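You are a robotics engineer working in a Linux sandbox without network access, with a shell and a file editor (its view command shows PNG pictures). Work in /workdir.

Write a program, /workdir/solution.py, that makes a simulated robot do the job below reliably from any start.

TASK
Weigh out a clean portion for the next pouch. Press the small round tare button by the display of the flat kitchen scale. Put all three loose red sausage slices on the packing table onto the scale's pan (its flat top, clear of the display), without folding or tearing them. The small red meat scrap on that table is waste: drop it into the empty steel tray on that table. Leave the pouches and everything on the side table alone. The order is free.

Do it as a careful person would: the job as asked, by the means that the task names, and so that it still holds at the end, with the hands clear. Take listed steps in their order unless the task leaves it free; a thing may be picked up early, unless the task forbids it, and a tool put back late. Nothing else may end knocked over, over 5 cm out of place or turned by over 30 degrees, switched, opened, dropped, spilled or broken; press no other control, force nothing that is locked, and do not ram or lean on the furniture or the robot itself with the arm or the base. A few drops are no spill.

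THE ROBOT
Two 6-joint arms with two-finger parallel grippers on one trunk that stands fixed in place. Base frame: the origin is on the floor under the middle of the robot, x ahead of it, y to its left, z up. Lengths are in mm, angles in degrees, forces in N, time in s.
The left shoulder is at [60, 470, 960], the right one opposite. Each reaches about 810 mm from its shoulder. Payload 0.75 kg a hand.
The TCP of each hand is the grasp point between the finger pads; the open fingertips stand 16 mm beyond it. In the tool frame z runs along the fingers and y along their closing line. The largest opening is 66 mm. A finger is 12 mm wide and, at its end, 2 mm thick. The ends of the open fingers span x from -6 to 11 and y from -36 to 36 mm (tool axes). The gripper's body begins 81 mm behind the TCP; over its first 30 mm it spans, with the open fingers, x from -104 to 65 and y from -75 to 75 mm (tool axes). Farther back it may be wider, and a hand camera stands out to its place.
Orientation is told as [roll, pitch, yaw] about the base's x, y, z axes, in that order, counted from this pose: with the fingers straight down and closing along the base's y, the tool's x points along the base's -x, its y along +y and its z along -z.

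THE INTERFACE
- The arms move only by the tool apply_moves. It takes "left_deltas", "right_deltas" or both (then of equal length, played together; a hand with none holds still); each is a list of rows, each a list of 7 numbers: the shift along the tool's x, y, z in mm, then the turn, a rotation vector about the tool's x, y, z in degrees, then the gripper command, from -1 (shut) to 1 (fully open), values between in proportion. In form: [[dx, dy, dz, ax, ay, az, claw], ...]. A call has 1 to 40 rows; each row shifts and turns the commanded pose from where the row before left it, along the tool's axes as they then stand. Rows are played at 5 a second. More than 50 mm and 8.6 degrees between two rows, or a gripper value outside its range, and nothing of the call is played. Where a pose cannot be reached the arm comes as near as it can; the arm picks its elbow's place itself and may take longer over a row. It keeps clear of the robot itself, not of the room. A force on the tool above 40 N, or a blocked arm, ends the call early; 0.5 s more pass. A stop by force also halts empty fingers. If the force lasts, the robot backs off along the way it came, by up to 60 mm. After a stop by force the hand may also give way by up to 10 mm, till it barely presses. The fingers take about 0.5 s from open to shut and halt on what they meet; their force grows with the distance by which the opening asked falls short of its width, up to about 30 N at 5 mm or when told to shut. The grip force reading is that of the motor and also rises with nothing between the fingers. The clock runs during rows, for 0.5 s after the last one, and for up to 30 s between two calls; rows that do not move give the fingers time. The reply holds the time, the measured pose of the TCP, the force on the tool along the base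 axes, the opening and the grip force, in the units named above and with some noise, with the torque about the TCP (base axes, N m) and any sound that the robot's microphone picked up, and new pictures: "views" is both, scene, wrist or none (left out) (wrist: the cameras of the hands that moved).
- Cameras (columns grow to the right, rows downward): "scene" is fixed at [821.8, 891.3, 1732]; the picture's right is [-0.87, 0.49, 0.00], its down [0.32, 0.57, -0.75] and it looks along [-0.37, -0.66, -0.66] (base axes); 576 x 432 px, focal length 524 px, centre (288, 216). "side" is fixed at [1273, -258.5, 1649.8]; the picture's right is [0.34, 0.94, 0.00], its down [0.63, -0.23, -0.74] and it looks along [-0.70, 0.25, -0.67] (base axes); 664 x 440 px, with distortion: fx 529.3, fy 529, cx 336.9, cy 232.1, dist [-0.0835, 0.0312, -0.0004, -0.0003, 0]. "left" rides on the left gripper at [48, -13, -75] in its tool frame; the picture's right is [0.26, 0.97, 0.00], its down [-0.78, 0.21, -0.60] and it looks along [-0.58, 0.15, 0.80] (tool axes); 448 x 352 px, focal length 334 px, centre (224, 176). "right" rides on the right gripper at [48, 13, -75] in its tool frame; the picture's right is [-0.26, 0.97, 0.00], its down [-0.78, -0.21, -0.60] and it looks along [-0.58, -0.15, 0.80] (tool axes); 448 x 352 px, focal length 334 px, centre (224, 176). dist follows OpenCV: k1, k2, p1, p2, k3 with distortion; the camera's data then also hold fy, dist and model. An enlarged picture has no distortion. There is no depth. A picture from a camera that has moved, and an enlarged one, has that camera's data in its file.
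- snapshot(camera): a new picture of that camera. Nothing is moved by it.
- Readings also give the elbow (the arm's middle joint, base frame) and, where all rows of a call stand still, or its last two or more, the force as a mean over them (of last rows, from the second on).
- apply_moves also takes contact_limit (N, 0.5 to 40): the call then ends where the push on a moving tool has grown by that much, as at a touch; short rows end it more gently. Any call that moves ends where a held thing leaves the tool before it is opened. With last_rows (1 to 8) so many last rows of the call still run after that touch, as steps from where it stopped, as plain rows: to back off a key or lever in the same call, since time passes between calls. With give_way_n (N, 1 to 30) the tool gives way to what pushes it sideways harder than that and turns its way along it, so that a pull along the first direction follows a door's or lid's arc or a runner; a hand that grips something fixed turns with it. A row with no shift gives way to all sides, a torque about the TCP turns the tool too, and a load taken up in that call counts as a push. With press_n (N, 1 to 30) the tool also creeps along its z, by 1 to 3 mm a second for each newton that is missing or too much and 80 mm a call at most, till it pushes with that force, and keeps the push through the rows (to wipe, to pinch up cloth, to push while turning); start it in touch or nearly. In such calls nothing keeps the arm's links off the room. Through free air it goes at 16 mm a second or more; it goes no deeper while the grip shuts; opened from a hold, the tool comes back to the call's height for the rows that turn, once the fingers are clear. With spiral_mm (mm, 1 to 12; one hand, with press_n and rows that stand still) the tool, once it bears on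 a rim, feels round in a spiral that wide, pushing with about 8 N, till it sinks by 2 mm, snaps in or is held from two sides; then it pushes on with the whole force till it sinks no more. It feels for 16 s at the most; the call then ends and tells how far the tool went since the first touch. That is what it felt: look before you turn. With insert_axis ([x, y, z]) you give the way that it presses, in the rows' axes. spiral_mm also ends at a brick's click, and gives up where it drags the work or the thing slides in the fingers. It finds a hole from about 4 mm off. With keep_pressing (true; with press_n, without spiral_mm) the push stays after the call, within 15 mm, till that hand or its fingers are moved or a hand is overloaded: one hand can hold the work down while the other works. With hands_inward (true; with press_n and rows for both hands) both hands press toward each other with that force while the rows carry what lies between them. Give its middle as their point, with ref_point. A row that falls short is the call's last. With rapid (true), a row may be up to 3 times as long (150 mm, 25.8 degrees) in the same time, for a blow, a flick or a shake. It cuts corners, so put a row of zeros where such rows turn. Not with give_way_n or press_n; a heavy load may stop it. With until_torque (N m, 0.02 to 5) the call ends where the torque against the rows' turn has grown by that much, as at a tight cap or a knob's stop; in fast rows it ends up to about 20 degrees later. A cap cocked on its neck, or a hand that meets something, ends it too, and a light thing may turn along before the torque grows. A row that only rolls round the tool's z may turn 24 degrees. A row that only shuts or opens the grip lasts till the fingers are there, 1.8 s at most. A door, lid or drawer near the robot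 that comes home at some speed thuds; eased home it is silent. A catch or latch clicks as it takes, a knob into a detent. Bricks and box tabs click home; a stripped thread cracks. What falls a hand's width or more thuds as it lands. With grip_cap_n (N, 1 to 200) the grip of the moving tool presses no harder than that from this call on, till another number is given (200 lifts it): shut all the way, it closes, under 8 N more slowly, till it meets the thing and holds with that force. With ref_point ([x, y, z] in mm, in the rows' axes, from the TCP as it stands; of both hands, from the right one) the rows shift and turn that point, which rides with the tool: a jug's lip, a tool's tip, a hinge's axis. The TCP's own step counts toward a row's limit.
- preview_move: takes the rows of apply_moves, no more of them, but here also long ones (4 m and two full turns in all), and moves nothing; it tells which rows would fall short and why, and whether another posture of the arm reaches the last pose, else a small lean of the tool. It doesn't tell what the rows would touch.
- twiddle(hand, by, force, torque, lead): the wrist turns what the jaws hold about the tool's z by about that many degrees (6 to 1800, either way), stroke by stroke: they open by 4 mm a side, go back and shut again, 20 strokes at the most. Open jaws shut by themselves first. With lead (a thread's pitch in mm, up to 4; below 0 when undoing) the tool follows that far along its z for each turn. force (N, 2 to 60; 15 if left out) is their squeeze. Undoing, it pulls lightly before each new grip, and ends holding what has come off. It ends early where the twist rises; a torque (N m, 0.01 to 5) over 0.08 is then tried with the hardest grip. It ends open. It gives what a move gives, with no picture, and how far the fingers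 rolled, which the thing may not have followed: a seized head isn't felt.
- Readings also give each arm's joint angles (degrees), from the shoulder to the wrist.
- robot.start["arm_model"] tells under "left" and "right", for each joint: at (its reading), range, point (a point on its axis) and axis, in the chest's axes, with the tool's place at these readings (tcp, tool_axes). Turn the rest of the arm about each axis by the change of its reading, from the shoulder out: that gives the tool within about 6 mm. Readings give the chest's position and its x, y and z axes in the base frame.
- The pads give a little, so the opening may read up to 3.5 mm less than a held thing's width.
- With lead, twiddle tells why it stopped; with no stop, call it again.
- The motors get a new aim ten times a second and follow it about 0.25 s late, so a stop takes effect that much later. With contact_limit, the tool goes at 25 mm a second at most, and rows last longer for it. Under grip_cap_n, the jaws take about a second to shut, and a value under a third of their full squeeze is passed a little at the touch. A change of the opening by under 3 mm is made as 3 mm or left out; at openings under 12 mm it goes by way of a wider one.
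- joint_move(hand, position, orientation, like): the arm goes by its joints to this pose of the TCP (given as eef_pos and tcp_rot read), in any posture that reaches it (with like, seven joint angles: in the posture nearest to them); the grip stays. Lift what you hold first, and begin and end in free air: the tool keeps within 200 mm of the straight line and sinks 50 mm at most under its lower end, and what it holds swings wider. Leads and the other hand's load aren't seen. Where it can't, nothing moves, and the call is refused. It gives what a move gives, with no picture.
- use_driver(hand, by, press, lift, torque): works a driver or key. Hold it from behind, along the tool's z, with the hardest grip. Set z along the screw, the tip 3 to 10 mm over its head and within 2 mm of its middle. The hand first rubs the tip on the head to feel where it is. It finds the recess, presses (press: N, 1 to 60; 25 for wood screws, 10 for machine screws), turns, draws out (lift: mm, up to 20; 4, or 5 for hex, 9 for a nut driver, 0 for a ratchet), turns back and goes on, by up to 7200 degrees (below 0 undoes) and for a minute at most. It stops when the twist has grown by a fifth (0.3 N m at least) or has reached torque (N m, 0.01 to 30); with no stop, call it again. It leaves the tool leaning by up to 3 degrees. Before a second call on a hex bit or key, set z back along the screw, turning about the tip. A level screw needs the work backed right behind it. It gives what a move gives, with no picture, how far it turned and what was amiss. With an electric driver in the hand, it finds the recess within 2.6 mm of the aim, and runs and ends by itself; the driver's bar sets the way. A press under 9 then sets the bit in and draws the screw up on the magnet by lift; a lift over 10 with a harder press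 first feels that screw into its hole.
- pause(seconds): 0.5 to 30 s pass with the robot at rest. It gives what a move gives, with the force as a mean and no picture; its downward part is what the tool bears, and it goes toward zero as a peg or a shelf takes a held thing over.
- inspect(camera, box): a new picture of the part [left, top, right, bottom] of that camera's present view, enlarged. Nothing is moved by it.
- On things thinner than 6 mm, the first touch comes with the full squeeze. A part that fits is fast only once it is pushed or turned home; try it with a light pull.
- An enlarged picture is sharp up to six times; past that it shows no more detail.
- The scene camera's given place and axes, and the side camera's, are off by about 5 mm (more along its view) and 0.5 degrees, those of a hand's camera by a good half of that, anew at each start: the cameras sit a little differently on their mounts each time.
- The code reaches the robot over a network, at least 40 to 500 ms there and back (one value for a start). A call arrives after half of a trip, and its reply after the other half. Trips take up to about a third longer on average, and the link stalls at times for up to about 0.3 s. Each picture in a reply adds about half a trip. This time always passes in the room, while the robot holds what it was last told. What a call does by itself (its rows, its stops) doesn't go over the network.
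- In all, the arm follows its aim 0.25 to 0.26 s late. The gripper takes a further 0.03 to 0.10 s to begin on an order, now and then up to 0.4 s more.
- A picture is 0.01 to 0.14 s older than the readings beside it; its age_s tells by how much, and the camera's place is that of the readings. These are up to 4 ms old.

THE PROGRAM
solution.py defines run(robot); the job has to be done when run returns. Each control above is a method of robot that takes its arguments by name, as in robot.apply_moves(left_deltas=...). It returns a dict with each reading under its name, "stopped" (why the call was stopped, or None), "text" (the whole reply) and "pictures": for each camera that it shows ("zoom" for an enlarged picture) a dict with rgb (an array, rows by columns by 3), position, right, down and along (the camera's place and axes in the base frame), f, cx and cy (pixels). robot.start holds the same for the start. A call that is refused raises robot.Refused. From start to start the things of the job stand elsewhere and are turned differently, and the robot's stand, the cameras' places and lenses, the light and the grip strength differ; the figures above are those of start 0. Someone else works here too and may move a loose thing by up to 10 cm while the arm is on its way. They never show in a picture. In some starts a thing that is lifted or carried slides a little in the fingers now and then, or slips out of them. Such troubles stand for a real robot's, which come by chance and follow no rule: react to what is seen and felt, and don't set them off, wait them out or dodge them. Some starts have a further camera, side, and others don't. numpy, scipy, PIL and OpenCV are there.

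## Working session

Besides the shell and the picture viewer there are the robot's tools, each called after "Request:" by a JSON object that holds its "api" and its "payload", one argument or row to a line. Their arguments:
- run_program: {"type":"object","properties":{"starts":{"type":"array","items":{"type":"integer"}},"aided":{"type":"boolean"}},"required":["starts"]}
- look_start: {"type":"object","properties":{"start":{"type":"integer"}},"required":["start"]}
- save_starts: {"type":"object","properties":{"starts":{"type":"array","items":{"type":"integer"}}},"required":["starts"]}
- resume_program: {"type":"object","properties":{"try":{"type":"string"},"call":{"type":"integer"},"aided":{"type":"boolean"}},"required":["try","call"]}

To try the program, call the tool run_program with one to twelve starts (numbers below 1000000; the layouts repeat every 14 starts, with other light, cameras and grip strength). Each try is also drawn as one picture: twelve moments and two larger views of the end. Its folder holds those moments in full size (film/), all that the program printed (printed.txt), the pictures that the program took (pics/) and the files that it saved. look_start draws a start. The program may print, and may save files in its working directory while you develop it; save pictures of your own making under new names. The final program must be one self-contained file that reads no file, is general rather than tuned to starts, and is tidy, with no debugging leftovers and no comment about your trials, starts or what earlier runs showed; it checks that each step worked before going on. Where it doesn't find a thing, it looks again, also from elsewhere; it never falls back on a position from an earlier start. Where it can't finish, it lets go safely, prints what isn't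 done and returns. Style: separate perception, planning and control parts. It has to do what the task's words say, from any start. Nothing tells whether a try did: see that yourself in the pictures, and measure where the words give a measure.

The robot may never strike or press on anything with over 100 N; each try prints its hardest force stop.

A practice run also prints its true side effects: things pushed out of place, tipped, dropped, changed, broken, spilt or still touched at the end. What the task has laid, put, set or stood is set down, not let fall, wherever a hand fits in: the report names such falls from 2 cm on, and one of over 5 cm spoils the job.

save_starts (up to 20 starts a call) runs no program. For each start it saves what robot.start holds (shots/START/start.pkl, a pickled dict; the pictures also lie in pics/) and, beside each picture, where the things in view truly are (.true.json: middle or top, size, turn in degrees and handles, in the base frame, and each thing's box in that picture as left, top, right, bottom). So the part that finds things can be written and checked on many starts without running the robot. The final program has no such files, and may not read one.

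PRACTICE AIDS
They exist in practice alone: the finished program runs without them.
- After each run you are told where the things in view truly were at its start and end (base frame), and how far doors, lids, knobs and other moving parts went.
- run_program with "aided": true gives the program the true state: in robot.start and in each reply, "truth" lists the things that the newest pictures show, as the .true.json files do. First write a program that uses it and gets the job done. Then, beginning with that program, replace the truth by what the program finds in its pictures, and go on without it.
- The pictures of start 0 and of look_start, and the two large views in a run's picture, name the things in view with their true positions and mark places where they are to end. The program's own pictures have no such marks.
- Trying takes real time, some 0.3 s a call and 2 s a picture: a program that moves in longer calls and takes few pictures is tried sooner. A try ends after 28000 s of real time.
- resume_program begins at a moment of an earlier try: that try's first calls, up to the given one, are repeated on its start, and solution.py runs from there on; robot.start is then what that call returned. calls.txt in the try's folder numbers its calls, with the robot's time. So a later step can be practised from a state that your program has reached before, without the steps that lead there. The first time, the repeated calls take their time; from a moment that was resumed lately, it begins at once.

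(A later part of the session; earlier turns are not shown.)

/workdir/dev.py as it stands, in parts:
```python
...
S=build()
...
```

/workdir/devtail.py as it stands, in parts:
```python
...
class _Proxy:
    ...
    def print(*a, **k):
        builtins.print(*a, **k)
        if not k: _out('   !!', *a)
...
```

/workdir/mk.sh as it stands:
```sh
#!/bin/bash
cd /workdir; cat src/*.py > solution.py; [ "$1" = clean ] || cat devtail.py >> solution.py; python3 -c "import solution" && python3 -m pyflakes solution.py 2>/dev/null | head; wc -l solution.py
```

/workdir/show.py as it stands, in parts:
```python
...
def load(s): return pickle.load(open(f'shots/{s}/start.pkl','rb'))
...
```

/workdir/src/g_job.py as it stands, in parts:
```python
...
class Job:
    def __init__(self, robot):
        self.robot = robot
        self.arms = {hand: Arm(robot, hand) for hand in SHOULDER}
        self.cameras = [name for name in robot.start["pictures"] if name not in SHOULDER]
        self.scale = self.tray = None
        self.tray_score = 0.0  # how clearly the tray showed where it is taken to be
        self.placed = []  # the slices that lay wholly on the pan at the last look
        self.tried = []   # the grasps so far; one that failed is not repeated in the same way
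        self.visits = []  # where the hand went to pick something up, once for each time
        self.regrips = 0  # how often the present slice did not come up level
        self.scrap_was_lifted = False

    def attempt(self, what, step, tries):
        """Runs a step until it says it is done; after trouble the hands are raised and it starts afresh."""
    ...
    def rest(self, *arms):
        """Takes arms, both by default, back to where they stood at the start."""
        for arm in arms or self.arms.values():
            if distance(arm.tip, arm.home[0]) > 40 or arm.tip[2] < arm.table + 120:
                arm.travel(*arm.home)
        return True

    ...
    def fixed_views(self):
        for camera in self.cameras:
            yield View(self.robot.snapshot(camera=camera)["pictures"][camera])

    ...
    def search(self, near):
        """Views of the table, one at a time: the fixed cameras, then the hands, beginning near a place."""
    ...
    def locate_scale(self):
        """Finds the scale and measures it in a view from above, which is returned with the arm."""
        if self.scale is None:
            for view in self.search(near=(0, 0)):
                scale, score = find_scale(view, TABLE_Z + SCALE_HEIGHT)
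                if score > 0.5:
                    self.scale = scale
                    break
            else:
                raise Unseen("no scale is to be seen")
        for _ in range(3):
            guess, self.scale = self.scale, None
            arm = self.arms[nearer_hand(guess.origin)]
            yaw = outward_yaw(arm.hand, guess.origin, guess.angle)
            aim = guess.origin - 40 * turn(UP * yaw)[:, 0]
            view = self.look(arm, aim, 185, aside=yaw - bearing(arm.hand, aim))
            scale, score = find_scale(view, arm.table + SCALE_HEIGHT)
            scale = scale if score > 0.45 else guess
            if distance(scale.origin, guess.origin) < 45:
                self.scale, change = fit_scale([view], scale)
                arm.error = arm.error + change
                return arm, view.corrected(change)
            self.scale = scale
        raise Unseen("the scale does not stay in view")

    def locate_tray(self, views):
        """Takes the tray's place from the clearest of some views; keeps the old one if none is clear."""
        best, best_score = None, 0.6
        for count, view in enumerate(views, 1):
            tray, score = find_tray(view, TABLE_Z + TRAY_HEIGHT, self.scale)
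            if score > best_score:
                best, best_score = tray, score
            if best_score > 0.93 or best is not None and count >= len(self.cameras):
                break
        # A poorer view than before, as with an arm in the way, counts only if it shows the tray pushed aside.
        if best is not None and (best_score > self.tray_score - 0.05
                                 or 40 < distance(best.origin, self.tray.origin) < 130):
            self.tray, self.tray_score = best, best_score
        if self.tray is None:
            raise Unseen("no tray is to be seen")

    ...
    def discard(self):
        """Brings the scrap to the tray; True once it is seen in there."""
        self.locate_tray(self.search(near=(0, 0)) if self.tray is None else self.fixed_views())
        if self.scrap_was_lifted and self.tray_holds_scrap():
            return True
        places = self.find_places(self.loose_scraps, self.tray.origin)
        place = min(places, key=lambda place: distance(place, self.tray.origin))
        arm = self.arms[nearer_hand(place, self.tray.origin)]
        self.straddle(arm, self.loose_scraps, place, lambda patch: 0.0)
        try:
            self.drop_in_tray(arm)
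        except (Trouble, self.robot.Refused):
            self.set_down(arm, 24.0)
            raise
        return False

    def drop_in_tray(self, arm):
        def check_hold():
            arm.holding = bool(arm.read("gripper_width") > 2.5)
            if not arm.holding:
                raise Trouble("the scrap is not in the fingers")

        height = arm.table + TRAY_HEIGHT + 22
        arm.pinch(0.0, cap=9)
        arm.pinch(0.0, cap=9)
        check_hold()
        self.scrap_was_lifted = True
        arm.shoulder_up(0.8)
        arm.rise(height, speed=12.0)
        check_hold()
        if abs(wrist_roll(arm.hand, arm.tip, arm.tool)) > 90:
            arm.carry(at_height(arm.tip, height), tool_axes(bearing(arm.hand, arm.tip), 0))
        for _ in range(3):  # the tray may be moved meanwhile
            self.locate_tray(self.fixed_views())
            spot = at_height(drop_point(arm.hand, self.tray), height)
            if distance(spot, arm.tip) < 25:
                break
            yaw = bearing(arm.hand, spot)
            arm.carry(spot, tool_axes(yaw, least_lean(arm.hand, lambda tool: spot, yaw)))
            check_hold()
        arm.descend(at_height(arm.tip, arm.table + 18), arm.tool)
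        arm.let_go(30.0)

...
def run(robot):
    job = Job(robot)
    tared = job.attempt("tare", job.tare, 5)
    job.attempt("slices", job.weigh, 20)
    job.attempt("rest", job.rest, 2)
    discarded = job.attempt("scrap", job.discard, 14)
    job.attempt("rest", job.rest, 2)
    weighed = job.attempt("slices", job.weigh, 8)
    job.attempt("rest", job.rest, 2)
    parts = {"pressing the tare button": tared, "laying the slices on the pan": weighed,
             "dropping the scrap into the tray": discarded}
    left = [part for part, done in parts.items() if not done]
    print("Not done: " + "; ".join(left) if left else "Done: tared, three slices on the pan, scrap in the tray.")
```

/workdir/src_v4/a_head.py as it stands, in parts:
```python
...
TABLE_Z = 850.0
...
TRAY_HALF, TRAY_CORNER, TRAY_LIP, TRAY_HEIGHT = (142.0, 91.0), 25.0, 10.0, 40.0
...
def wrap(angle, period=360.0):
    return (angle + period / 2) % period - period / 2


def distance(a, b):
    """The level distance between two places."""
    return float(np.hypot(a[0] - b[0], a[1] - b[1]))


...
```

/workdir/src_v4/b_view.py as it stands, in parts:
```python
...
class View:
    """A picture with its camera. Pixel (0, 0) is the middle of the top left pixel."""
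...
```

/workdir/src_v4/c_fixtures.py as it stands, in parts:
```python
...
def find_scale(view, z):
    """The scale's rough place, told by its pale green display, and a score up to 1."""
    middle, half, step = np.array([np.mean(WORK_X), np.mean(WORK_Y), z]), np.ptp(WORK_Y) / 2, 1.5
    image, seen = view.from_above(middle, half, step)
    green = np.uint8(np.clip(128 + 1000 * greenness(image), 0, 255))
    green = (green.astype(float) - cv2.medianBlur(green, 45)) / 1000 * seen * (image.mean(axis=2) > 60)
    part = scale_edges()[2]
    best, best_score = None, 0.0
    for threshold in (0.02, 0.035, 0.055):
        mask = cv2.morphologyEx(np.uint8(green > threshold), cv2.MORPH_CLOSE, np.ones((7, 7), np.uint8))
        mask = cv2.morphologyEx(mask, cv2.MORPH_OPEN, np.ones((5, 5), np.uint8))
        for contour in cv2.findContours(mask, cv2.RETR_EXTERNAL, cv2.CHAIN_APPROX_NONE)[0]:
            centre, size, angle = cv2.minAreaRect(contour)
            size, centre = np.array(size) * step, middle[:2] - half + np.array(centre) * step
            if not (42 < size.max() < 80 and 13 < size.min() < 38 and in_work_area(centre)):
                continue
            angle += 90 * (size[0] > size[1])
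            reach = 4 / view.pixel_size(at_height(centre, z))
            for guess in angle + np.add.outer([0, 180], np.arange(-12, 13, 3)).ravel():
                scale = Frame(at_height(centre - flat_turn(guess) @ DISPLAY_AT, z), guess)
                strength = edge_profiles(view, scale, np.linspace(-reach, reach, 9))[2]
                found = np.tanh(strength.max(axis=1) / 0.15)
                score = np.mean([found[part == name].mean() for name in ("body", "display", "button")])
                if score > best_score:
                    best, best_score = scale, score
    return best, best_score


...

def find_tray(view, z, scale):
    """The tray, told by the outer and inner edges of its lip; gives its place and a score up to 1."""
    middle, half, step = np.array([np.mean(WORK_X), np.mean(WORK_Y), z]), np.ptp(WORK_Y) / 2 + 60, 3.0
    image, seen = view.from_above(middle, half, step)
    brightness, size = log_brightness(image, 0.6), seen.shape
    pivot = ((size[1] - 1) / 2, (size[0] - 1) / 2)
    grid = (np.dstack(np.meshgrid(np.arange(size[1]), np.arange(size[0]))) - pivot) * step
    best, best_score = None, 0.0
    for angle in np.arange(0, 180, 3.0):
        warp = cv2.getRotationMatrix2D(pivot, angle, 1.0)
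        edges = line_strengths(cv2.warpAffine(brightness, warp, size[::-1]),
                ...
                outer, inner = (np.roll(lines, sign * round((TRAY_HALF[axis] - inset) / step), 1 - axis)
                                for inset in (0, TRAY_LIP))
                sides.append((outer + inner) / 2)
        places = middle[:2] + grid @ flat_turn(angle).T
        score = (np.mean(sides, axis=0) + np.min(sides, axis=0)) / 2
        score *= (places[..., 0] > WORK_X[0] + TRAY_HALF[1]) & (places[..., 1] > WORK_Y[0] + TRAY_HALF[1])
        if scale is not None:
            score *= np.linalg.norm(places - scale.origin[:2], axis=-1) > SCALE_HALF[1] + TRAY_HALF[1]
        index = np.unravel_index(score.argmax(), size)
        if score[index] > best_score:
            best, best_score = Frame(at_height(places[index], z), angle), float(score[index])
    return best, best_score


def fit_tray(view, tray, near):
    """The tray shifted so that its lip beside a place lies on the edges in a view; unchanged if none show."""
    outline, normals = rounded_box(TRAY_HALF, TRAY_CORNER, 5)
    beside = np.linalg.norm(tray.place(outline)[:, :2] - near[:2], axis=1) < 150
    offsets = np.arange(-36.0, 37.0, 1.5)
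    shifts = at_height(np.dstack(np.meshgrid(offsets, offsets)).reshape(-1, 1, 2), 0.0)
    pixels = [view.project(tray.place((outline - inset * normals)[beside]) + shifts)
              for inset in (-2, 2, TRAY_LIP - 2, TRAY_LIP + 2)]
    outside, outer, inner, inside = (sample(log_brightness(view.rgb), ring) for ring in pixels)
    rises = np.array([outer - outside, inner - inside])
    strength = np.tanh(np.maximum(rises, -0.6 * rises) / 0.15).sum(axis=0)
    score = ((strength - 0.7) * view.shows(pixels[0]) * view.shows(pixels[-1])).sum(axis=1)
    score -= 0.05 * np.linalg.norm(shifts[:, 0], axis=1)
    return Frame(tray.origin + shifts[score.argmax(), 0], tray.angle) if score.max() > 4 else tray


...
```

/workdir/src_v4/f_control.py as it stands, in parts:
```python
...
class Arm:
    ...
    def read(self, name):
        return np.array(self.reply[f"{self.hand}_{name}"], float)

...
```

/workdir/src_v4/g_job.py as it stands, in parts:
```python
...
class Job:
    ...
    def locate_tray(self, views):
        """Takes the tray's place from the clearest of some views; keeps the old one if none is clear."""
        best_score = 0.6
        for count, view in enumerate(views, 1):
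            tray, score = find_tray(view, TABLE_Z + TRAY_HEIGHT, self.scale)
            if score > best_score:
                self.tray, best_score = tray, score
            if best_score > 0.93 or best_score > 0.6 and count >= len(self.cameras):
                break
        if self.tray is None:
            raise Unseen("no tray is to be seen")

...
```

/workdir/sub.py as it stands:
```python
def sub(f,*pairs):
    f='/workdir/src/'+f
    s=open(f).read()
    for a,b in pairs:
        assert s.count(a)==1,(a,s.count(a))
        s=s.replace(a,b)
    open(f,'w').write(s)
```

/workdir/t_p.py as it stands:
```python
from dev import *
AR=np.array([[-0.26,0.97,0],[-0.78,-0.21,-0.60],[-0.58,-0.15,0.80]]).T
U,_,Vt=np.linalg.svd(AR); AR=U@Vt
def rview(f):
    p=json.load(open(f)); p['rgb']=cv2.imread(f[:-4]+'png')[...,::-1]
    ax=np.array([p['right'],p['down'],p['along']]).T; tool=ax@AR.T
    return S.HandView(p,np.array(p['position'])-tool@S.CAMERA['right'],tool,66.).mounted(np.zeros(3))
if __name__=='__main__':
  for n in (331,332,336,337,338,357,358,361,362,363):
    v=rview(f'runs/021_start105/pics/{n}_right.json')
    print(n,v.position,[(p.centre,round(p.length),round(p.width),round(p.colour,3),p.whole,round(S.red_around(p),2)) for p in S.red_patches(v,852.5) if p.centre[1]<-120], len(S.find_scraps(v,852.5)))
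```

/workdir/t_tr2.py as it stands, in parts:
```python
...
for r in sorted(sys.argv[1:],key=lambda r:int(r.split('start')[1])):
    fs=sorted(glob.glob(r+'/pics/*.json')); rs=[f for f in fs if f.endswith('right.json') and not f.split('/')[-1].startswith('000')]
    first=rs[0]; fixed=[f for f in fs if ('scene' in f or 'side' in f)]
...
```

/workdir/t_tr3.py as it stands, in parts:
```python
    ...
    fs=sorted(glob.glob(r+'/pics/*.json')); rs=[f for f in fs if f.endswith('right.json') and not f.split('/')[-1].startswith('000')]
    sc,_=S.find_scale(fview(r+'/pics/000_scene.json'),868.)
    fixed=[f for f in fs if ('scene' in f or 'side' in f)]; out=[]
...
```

View /workdir/v/a.png

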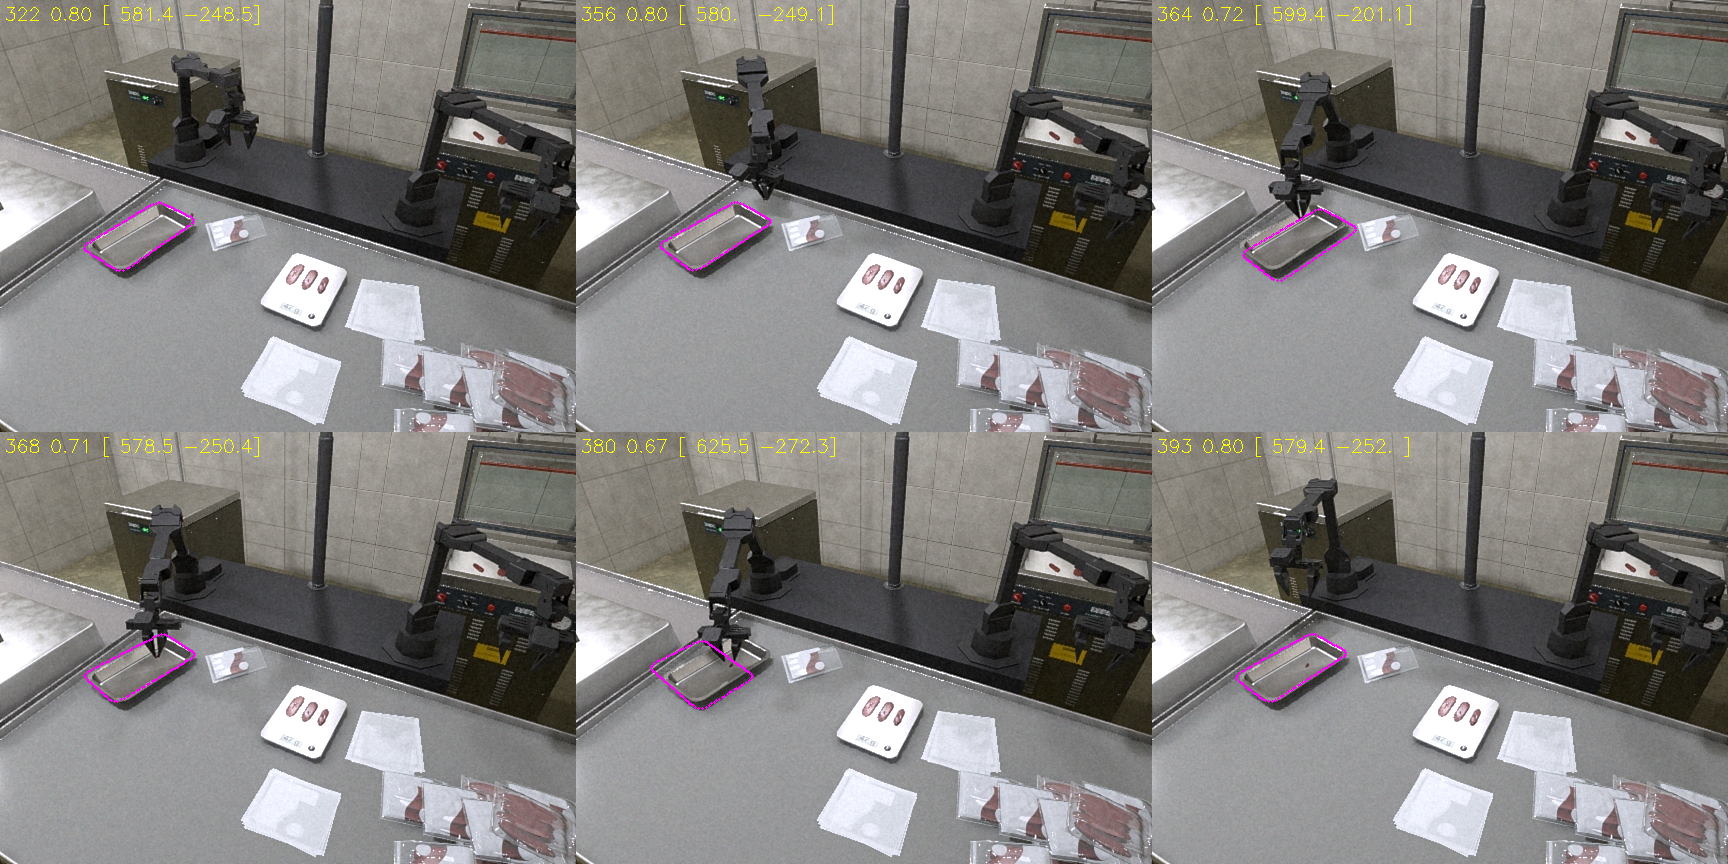

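```bash
cd /workdir && cat > /tmp/ed.py <<'EOF'
import sys; sys.path.insert(0,'/workdir')
from sub import sub
sub('c_fixtures.py',
('''def find_tray(view, z, scale):
    """The tray, told by the outer and inner edges of its lip; gives its place and a score up to 1."""
''','''def find_tray(view, z, scale, favoured=None):
    """The tray, told by the outer and inner edges of its lip, and a score of about 1 for a clear fit."""
'''),
('''        index = np.unravel_index(score.argmax(), size)
''','''        if favoured is not None and abs(wrap(angle - favoured.angle, 180)) < 5:
            score += 0.15 * (np.linalg.norm(places - favoured.origin[:2], axis=-1) < 22)
        index = np.unravel_index(score.argmax(), size)
'''))
sub('g_job.py',
('''        self.tray_score = 0.0  # how clearly the tray showed where it is taken to be
''',''),
('''    def locate_tray(self, views):
''','''    def locate_tray(self, views, favoured=None):
'''),
('''        best, best_score = None, 0.6
        for count, view in enumerate(views, 1):
            tray, score = find_tray(view, TABLE_Z + TRAY_HEIGHT, self.scale)
            if score > best_score:
                best, best_score = tray, score
            if best_score > 0.93 or best is not None and count >= len(self.cameras):
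                break
        # A poorer view than before, as with an arm in the way, counts only if it shows the tray pushed aside.
        if best is not None and (best_score > self.tray_score - 0.05
                                 or 40 < distance(best.origin, self.tray.origin) < 130):
            self.tray, self.tray_score = best, best_score
''','''        best_score = 0.6
        for count, view in enumerate(views, 1):
            tray, score = find_tray(view, TABLE_Z + TRAY_HEIGHT, self.scale, favoured)
            if score > best_score:
                self.tray, best_score = tray, score
            if best_score > 0.93 or best_score > 0.6 and count >= len(self.cameras):
                break
'''),
('''        self.locate_tray(self.search(near=(0, 0)) if self.tray is None else self.fixed_views())
''','''        self.rest()
        self.locate_tray(self.search(near=(0, 0)) if self.tray is None else self.fixed_views())
'''),
('''        for _ in range(3):  # the tray may be moved meanwhile
            self.locate_tray(self.fixed_views())
''','''        for _ in range(3):
            # The tray may be moved meanwhile, but the arm hides part of it, so its known place is favoured.
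            self.locate_tray(self.fixed_views(), favoured=self.tray)
'''),
('''    job.attempt("rest", job.rest, 2)
    discarded =''','''    discarded ='''))
EOF
python3 /tmp/ed.py && cat > t_tr4.py <<'EOF'
from t_p import *
import inspect,textwrap
src=open('src/c_fixtures.py').read(); a=src.index('def find_tray'); b=src.index('def fit_tray')
code=src[a:b].replace('def find_tray','def volume').replace("        index = np.unravel_index","        out.append((angle,places[score>0.3],score[score>0.3]))\n        index = np.unravel_index").replace("    best, best_score = None, 0.0","    best, best_score, out = None, 0.0, []").replace("return best, best_score","return best, best_score, out")
exec(code,S.__dict__)
def fview(f):
    p=json.load(open(f)); p['rgb']=cv2.imread(f[:-4]+'png')[...,::-1]; return S.View(p)
res=[]
for r in sys.argv[1:]:
    fs=sorted(glob.glob(r+'/pics/*.json')); rs=[f for f in fs if f.endswith('right.json') and not f.split('/')[-1].startswith('000')]
    sc,_=S.find_scale(fview(r+'/pics/000_scene.json'),868.)
    for cam in ('scene','side'):
        fx=[f for f in fs if cam in f]
        late=[g for g in fx if g>rs[0]]
        if not late: continue
        ref,s0=S.find_tray(fview(fx[0]),890.,sc)
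        for f in late:
            t,s,out=S.volume(fview(f),890.,sc)
            A=np.concatenate([np.full(len(o[2]),o[0]) for o in out]); P=np.vstack([o[1] for o in out]); V=np.concatenate([o[2] for o in out])
            res.append((r,f[-14:],ref.origin[:2],ref.angle,s0,A,P,V))
pickle.dump(res,open(f'/tmp/vol{os.getpid()}.pkl','wb'))
EOF
rm -f /tmp/vol*.pkl; (python3 t_tr4.py runs/020_start* runs/023_start* runs/022_start* & python3 t_tr4.py runs/021_start* runs/019_start4* runs/019_start53 runs/015_start13; wait)
python3 - <<'EOF'
import pickle,glob,numpy as np
R=[x for f in glob.glob('/tmp/vol*.pkl') for x in pickle.load(open(f,'rb'))]
print(len(R),'views; weakest reference',min(r[4] for r in R))
def pick(r,known,bonus):
    _,_,ref,ang,_,A,P,V=r
    s=V+bonus*((np.abs((A-ang+90)%180-90)<5)&(np.linalg.norm(P-known,axis=1)<22))
    i=s.argmax()
    return (P[i],A[i]) if s[i]>0.6 else (known,ang)
for bonus in (0,0.08,0.12,0.15,0.2):
    bad=sum(np.linalg.norm(pick(r,r[2],bonus)[0]-r[2])>30 for r in R); line=f'bonus {bonus}: unmoved wrong {bad}'
    for d in (50,75,100):
        e=[np.linalg.norm(pick(r,r[2]+d*np.array([np.cos(a),np.sin(a)]),bonus)[0]-r[2]) for r in R for a in np.arange(8)*np.pi/4]
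        line+=f' | moved {d}: missed {np.mean(np.array(e)>35):.2f}'
    print(line)
EOF
```

```text
139 views; weakest reference 0.7605591416358948
bonus 0: unmoved wrong 6 | moved 50: missed 0.05 | moved 75: missed 0.05 | moved 100: missed 0.05
bonus 0.08: unmoved wrong 0 | moved 50: missed 0.06 | moved 75: missed 0.05 | moved 100: missed 0.05
bonus 0.12: unmoved wrong 0 | moved 50: missed 0.08 | moved 75: missed 0.06 | moved 100: missed 0.05
bonus 0.15: unmoved wrong 0 | moved 50: missed 0.10 | moved 75: missed 0.06 | moved 100: missed 0.05
bonus 0.2: unmoved wrong 0 | moved 50: missed 0.13 | moved 75: missed 0.08 | moved 100: missed 0.05
```

```bash
cd /workdir && sed -i 's/score += 0.15 \* (np.linalg.norm(places - favoured/score += 0.12 * (np.linalg.norm(places - favoured/' src/c_fixtures.py && ./mk.sh clean && grep -n "favoured" solution.py && tail -14 solution.py && awk 'length>120{print FNR": "length}' solution.py; md5sum solution.py
```

```text
1413 solution.py
541:def find_tray(view, z, scale, favoured=None):
567:        if favoured is not None and abs(wrap(angle - favoured.angle, 180)) < 5:
568:            score += 0.12 * (np.linalg.norm(places - favoured.origin[:2], axis=-1) < 22)
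1088:    def locate_tray(self, views, favoured=None):
1092:            tray, score = find_tray(view, TABLE_Z + TRAY_HEIGHT, self.scale, favoured)
1381:            # The tray may be moved meanwhile, but the arm hides part of it, so its known place is favoured.
1382:            self.locate_tray(self.fixed_views(), favoured=self.tray)


def run(robot):
    job = Job(robot)
    tared = job.attempt("tare", job.tare, 5)
    job.attempt("slices", job.weigh, 20)
    discarded = job.attempt("scrap", job.discard, 14)
    job.attempt("rest", job.rest, 2)
    weighed = job.attempt("slices", job.weigh, 8)
    job.attempt("rest", job.rest, 2)
    parts = {"pressing the tare button": tared, "laying the slices on the pan": weighed,
             "dropping the scrap into the tray": discarded}
    left = [part for part, done in parts.items() if not done]
    print("Not done: " + "; ".join(left) if left else "Done: tared, three slices on the pan, scrap in the tray.")
c2ecf64f41eeb4ffe62c53ff2055a661  solution.py
```

Request:
{"api": "run_program", "payload": {
  "starts": [126,127,128,129,130,131,132],
  "aided": false
}}

```text
start 126: the program ran to its end; ended at 301 s after 248 calls; force stops 0; side effects: none; picture: runs/024_start126/film.png
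truly, at the start (base frame, mm): kitchen scale tare button middle [631.0, 285.0, 869.0], slid to -0.0 (shut 0.0, open 2.0); loose sausage slice middle [388.0, 190.0, 855.0]; kitchen scale pan top [527.0, 230.0, 868.0], turned 90.0 degrees; loose sausage slice middle [389.0, 270.0, 854.0]; loose sausage slice middle [360.0, 340.0, 853.0]; sausage scrap middle [492.0, -213.0, 852.0], turned -76.0 degrees; steel tray middle [586.0, -343.0, 870.0], turned 6.0 degrees; slice of the part-filled pouch middle [400.0, -111.0, 861.0]; slice of the part-filled pouch middle [407.0, -104.0, 854.0]; part-filled pouch middle [418.0, -68.0, 861.0]; slice of the part-filled pouch middle [426.0, -96.0, 862.0]; slice of the part-filled pouch middle [428.0, -78.0, 854.0]; slice of the part-filled pouch middle [445.0, -75.0, 862.0]; slice of the part-filled pouch middle [451.0, -54.0, 854.0]; slice of the part-filled pouch middle [462.0, -51.0, 861.0]; sealed sausage pack middle [595.0, 795.0, 894.0], turned 4.0 degrees
truly, at the end (base frame, mm): kitchen scale tare button middle [631.0, 285.0, 869.0], slid to -0.0 (shut 0.0, open 2.0); loose sausage slice middle [520.0, 189.0, 873.0]; kitchen scale pan top [527.0, 230.0, 868.0], turned 90.0 degrees; loose sausage slice middle [522.0, 235.0, 872.0]; loose sausage slice middle [524.0, 274.0, 871.0]; steel tray middle [586.0, -343.0, 870.0], turned 6.0 degrees; slice of the part-filled pouch middle [400.0, -111.0, 861.0]; slice of the part-filled pouch middle [407.0, -104.0, 854.0]; part-filled pouch middle [418.0, -68.0, 861.0]; slice of the part-filled pouch middle [426.0, -96.0, 862.0]; slice of the part-filled pouch middle [428.0, -78.0, 854.0]; slice of the part-filled pouch middle [445.0, -75.0, 862.0]; slice of the part-filled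 pouch middle [451.0, -54.0, 854.0]; slice of the part-filled pouch middle [462.0, -51.0, 861.0]; sealed sausage pack middle [595.0, 795.0, 894.0], turned 4.0 degrees; sealed sausage pack middle [598.0, 708.0, 865.0], turned -173.0 degrees
truly, parts that move: kitchen scale tare button slides from 0 (shut) to 2 (open) mm: -0 at the start, -0 to 2 on the way, -0 at the end
Done: tared, three slices on the pan, scrap in the tray.

start 127: the program ran to its end; ended at 297 s after 264 calls; force stops 0; side effects: none; picture: runs/024_start127/film.png
truly, at the start (base frame, mm): kitchen scale tare button middle [631.0, 335.0, 869.0], slid to -0.0 (shut 0.0, open 2.0); loose sausage slice middle [388.0, 240.0, 855.0]; kitchen scale pan top [527.0, 280.0, 868.0], turned 90.0 degrees; loose sausage slice middle [389.0, 320.0, 854.0]; loose sausage slice middle [360.0, 390.0, 853.0]; sausage scrap middle [322.0, -227.0, 852.0], turned -79.0 degrees; steel tray middle [491.0, -261.0, 870.0], turned 180.0 degrees; slice of the part-filled pouch middle [400.0, -61.0, 861.0]; slice of the part-filled pouch middle [426.0, -46.0, 862.0]; part-filled pouch middle [418.0, -18.0, 861.0]; slice of the part-filled pouch middle [445.0, -25.0, 862.0]; slice of the part-filled pouch middle [462.0, -1.0, 861.0]; top pouch of the fan middle [494.0, 502.0, 852.0]; lower pouch of the fan middle [497.0, 499.0, 850.0]; lower pouch of the fan middle [508.0, 493.0, 851.0]; lower pouch of the fan middle [511.0, 485.0, 852.0]
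truly, at the end (base frame, mm): kitchen scale tare button middle [631.0, 335.0, 869.0], slid to -0.0 (shut 0.0, open 2.0); loose sausage slice middle [527.0, 242.0, 873.0]; kitchen scale pan top [527.0, 280.0, 868.0], turned 90.0 degrees; loose sausage slice middle [526.0, 289.0, 872.0]; loose sausage slice middle [522.0, 336.0, 871.0]; sausage scrap middle [470.0, -261.0, 857.0], turned -57.0 degrees; steel tray middle [491.0, -261.0, 870.0], turned 180.0 degrees; slice of the part-filled pouch middle [400.0, -61.0, 861.0]; slice of the part-filled pouch middle [426.0, -46.0, 862.0]; part-filled pouch middle [418.0, -18.0, 861.0]; slice of the part-filled pouch middle [445.0, -25.0, 862.0]; slice of the part-filled pouch middle [462.0, -1.0, 861.0]; top pouch of the fan middle [494.0, 502.0, 852.0]; lower pouch of the fan middle [497.0, 499.0, 850.0]; lower pouch of the fan middle [508.0, 493.0, 851.0]; lower pouch of the fan middle [511.0, 485.0, 852.0]
truly, parts that move: kitchen scale tare button slides from 0 (shut) to 2 (open) mm: -0 at the start, -0 to 2 on the way, -0 at the end
Done: tared, three slices on the pan, scrap in the tray.

start 128: the program ran to its end; ended at 280 s after 249 calls; force stops 0; side effects: none; picture: runs/024_start128/film.png
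truly, at the start (base frame, mm): kitchen scale tare button middle [631.0, 335.0, 869.0], slid to -0.0 (shut 0.0, open 2.0); loose sausage slice middle [388.0, 240.0, 855.0]; kitchen scale pan top [527.0, 280.0, 868.0], turned 90.0 degrees; loose sausage slice middle [389.0, 320.0, 854.0]; loose sausage slice middle [360.0, 390.0, 853.0]; sausage scrap middle [324.0, -162.0, 852.0], turned -63.0 degrees; steel tray middle [520.0, -280.0, 870.0], turned -169.0 degrees; slice of the part-filled pouch middle [400.0, -61.0, 861.0]; slice of the part-filled pouch middle [426.0, -46.0, 862.0]; part-filled pouch middle [418.0, -18.0, 861.0]; slice of the part-filled pouch middle [428.0, -28.0, 854.0]; slice of the part-filled pouch middle [445.0, -25.0, 862.0]; slice of the part-filled pouch middle [451.0, -5.0, 854.0]; slice of the part-filled pouch middle [462.0, -1.0, 861.0]; sealed sausage pack middle [598.0, 758.0, 865.0], turned -173.0 degrees; sealed sausage pack middle [595.0, 845.0, 894.0], turned 4.0 degrees
truly, at the end (base frame, mm): kitchen scale tare button middle [631.0, 335.0, 869.0], slid to -0.0 (shut 0.0, open 2.0); loose sausage slice middle [518.0, 240.0, 873.0]; kitchen scale pan top [527.0, 280.0, 868.0], turned 90.0 degrees; loose sausage slice middle [521.0, 288.0, 872.0]; loose sausage slice middle [519.0, 332.0, 871.0]; sausage scrap middle [499.0, -273.0, 857.0], turned -43.0 degrees; steel tray middle [520.0, -280.0, 870.0], turned -169.0 degrees; slice of the part-filled pouch middle [400.0, -61.0, 861.0]; slice of the part-filled pouch middle [426.0, -46.0, 862.0]; part-filled pouch middle [418.0, -18.0, 861.0]; slice of the part-filled pouch middle [445.0, -25.0, 862.0]; slice of the part-filled pouch middle [451.0, -5.0, 854.0]; slice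 of the part-filled pouch middle [462.0, -1.0, 861.0]; sealed sausage pack middle [595.0, 845.0, 894.0], turned 4.0 degrees; sealed sausage pack middle [598.0, 758.0, 865.0], turned -173.0 degrees; top pouch of the fan middle [494.0, 502.0, 852.0]
truly, parts that move: kitchen scale tare button slides from 0 (shut) to 2 (open) mm: -0 at the start, -0 to 2 on the way, -0 at the end
Done: tared, three slices on the pan, scrap in the tray.

start 129: the program ran to its end; ended at 264 s after 250 calls; force stops 0; side effects: none; picture: runs/024_start129/film.png
truly, at the start (base frame, mm): kitchen scale tare button middle [631.0, 285.0, 869.0], slid to -0.0 (shut 0.0, open 2.0); loose sausage slice middle [388.0, 190.0, 855.0]; kitchen scale pan top [527.0, 230.0, 868.0], turned 90.0 degrees; loose sausage slice middle [389.0, 270.0, 854.0]; loose sausage slice middle [360.0, 340.0, 853.0]; sausage scrap middle [468.0, -301.0, 852.0], turned -178.0 degrees; steel tray middle [628.0, -223.0, 870.0], turned 94.0 degrees; slice of the part-filled pouch middle [400.0, -111.0, 861.0]; slice of the part-filled pouch middle [426.0, -96.0, 862.0]; part-filled pouch middle [418.0, -68.0, 861.0]; sealed sausage pack middle [595.0, 795.0, 894.0], turned 4.0 degrees; slice of the part-filled pouch middle [428.0, -78.0, 854.0]; slice of the part-filled pouch middle [445.0, -75.0, 862.0]; sealed sausage pack middle [598.0, 708.0, 865.0], turned -173.0 degrees; slice of the part-filled pouch middle [451.0, -55.0, 854.0]; slice of the part-filled pouch middle [462.0, -51.0, 861.0]
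truly, at the end (base frame, mm): kitchen scale tare button middle [631.0, 285.0, 869.0], slid to -0.0 (shut 0.0, open 2.0); loose sausage slice middle [519.0, 187.0, 873.0]; kitchen scale pan top [527.0, 230.0, 868.0], turned 90.0 degrees; loose sausage slice middle [523.0, 234.0, 872.0]; loose sausage slice middle [524.0, 275.0, 871.0]; sausage scrap middle [631.0, -235.0, 857.0], turned -155.0 degrees; steel tray middle [628.0, -223.0, 870.0], turned 94.0 degrees; slice of the part-filled pouch middle [400.0, -111.0, 861.0]; slice of the part-filled pouch middle [426.0, -96.0, 862.0]; sealed sausage pack middle [595.0, 795.0, 894.0], turned 4.0 degrees; part-filled pouch middle [418.0, -68.0, 861.0]; sealed sausage pack middle [598.0, 708.0, 865.0], turned -173.0 degrees; slice of the part-filled pouch middle [428.0, -78.0, 854.0]; slice of the part-filled pouch middle [445.0, -75.0, 862.0]; slice of the part-filled pouch middle [451.0, -55.0, 854.0]; slice of the part-filled pouch middle [462.0, -51.0, 861.0]
truly, parts that move: kitchen scale tare button slides from 0 (shut) to 2 (open) mm: -0 at the start, -0 to 2 on the way, -0 at the end
Done: tared, three slices on the pan, scrap in the tray.

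start 130: the program ran to its end; ended at 372 s after 249 calls; force stops 0; side effects: none; picture: runs/024_start130/film.png
truly, at the start (base frame, mm): kitchen scale tare button middle [631.0, 335.0, 869.0], slid to -0.0 (shut 0.0, open 2.0); loose sausage slice middle [388.0, 240.0, 855.0]; kitchen scale pan top [527.0, 280.0, 868.0], turned 90.0 degrees; loose sausage slice middle [389.0, 320.0, 854.0]; loose sausage slice middle [360.0, 390.0, 853.0]; sausage scrap middle [374.0, -228.0, 852.0], turned -38.0 degrees; steel tray middle [578.0, -247.0, 870.0], turned 10.0 degrees; slice of the part-filled pouch middle [400.0, -61.0, 861.0]; slice of the part-filled pouch middle [426.0, -46.0, 862.0]; part-filled pouch middle [418.0, -18.0, 861.0]; slice of the part-filled pouch middle [428.0, -28.0, 854.0]; slice of the part-filled pouch middle [445.0, -25.0, 862.0]; slice of the part-filled pouch middle [462.0, -1.0, 861.0]; sealed sausage pack middle [595.0, 845.0, 894.0], turned 4.0 degrees; sealed sausage pack middle [598.0, 758.0, 865.0], turned -173.0 degrees; top pouch of the fan middle [494.0, 502.0, 852.0]
truly, at the end (base frame, mm): kitchen scale tare button middle [631.0, 335.0, 869.0], slid to -0.0 (shut 0.0, open 2.0); loose sausage slice middle [522.0, 241.0, 873.0]; kitchen scale pan top [527.0, 280.0, 868.0], turned 90.0 degrees; loose sausage slice middle [523.0, 288.0, 872.0]; loose sausage slice middle [526.0, 331.0, 871.0]; sausage scrap middle [542.0, -259.0, 857.0], turned 19.0 degrees; steel tray middle [578.0, -247.0, 870.0], turned 10.0 degrees; slice of the part-filled pouch middle [400.0, -61.0, 861.0]; slice of the part-filled pouch middle [426.0, -46.0, 862.0]; part-filled pouch middle [418.0, -18.0, 861.0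]; slice of the part-filled pouch middle [428.0, -28.0, 854.0]; slice of the part-filled pouch middle [445.0, -25.0, 862.0]; slice of the part-filled pouch middle [462.0, -1.0, 861.0]; sealed sausage pack middle [595.0, 845.0, 894.0], turned 4.0 degrees; sealed sausage pack middle [598.0, 758.0, 865.0], turned -173.0 degrees; top pouch of the fan middle [494.0, 502.0, 852.0]
truly, parts that move: kitchen scale tare button slides from 0 (shut) to 2 (open) mm: -0 at the start, -0 to 2 on the way, -0 at the end
Done: tared, three slices on the pan, scrap in the tray.

start 131: the program ran to its end; ended at 347 s after 263 calls; force stops 0; side effects: none; picture: runs/024_start131/film.png
truly, at the start (base frame, mm): kitchen scale tare button middle [631.0, 335.0, 869.0], slid to -0.0 (shut 0.0, open 2.0); loose sausage slice middle [388.0, 240.0, 855.0]; kitchen scale pan top [527.0, 280.0, 868.0], turned 90.0 degrees; loose sausage slice middle [389.0, 320.0, 854.0]; loose sausage slice middle [360.0, 390.0, 853.0]; sausage scrap middle [348.0, -263.0, 852.0], turned -160.0 degrees; steel tray middle [537.0, -242.0, 870.0], turned 15.0 degrees; slice of the part-filled pouch middle [400.0, -61.0, 861.0]; slice of the part-filled pouch middle [426.0, -46.0, 862.0]; part-filled pouch middle [418.0, -18.0, 861.0]; slice of the part-filled pouch middle [428.0, -28.0, 854.0]; slice of the part-filled pouch middle [445.0, -25.0, 862.0]; slice of the part-filled pouch middle [451.0, -5.0, 854.0]; slice of the part-filled pouch middle [462.0, -1.0, 861.0]; top pouch of the fan middle [494.0, 502.0, 852.0]; lower pouch of the fan middle [497.0, 499.0, 850.0]
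truly, at the end (base frame, mm): kitchen scale tare button middle [631.0, 335.0, 869.0], slid to -0.0 (shut 0.0, open 2.0); loose sausage slice middle [522.0, 240.0, 873.0]; kitchen scale pan top [527.0, 280.0, 868.0], turned 90.0 degrees; loose sausage slice middle [523.0, 287.0, 872.0]; loose sausage slice middle [525.0, 331.0, 871.0]; sausage scrap middle [513.0, -276.0, 857.0], turned -156.0 degrees; steel tray middle [537.0, -242.0, 870.0], turned 15.0 degrees; slice of the part-filled pouch middle [400.0, -61.0, 861.0]; slice of the part-filled pouch middle [426.0, -46.0, 862.0]; part-filled pouch middle [418.0, -18.0, 861.0]; slice of the part-filled pouch middle [428.0, -28.0, 854.0]; slice of the part-filled pouch middle [445.0, -25.0, 862.0]; slice of the part-filled pouch middle [451.0, -5.0, 854.0]; slice of the part-filled pouch middle [462.0, -1.0, 861.0]; top pouch of the fan middle [494.0, 502.0, 852.0]; lower pouch of the fan middle [497.0, 499.0, 850.0]
truly, parts that move: kitchen scale tare button slides from 0 (shut) to 2 (open) mm: -0 at the start, -0 to 2 on the way, -0 at the end
Done: tared, three slices on the pan, scrap in the tray.

start 132: the program ran to its end; ended at 287 s after 261 calls; force stops 0; side effects: none; picture: runs/024_start132/film.png
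truly, at the start (base frame, mm): kitchen scale tare button middle [631.0, 335.0, 869.0], slid to -0.0 (shut 0.0, open 2.0); loose sausage slice middle [388.0, 240.0, 855.0]; kitchen scale pan top [527.0, 280.0, 868.0], turned 90.0 degrees; loose sausage slice middle [389.0, 320.0, 854.0]; loose sausage slice middle [360.0, 390.0, 853.0]; sausage scrap middle [338.0, -146.0, 852.0], turned -163.0 degrees; steel tray middle [654.0, -248.0, 870.0], turned 104.0 degrees; slice of the part-filled pouch middle [400.0, -61.0, 861.0]; slice of the part-filled pouch middle [426.0, -46.0, 862.0]; part-filled pouch middle [418.0, -18.0, 861.0]; slice of the part-filled pouch middle [445.0, -25.0, 862.0]; slice of the part-filled pouch middle [451.0, -5.0, 854.0]; slice of the part-filled pouch middle [462.0, -1.0, 861.0]; sealed sausage pack middle [598.0, 758.0, 865.0], turned -173.0 degrees; sealed sausage pack middle [595.0, 845.0, 894.0], turned 4.0 degrees; top pouch of the fan middle [494.0, 502.0, 852.0]
truly, at the end (base frame, mm): kitchen scale tare button middle [631.0, 335.0, 869.0], slid to -0.0 (shut 0.0, open 2.0); loose sausage slice middle [524.0, 241.0, 873.0]; kitchen scale pan top [527.0, 280.0, 868.0], turned 90.0 degrees; loose sausage slice middle [521.0, 288.0, 872.0]; loose sausage slice middle [525.0, 331.0, 871.0]; sausage scrap middle [659.0, -259.0, 857.0], turned -151.0 degrees; steel tray middle [654.0, -248.0, 870.0], turned 104.0 degrees; slice of the part-filled pouch middle [400.0, -61.0, 861.0]; slice of the part-filled pouch middle [426.0, -46.0, 862.0]; part-filled pouch middle [418.0, -18.0, 861.0]; slice of the part-filled pouch middle [445.0, -25.0, 862.0]; slice of the part-filled pouch middle [451.0, -5.0, 854.0]; slice of the part-filled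 pouch middle [462.0, -1.0, 861.0]; sealed sausage pack middle [595.0, 845.0, 894.0], turned 4.0 degrees; sealed sausage pack middle [598.0, 758.0, 865.0], turned -173.0 degrees; top pouch of the fan middle [494.0, 502.0, 852.0]
truly, parts that move: kitchen scale tare button slides from 0 (shut) to 2 (open) mm: -0 at the start, -0 to 2 on the way, -0 at the end
Done: tared, three slices on the pan, scrap in the tray.
```

```bash
cd /workdir && md5sum solution.py && ls runs | tail -3
```

```text
c2ecf64f41eeb4ffe62c53ff2055a661  solution.py
024_start130
024_start131
024_start132
```

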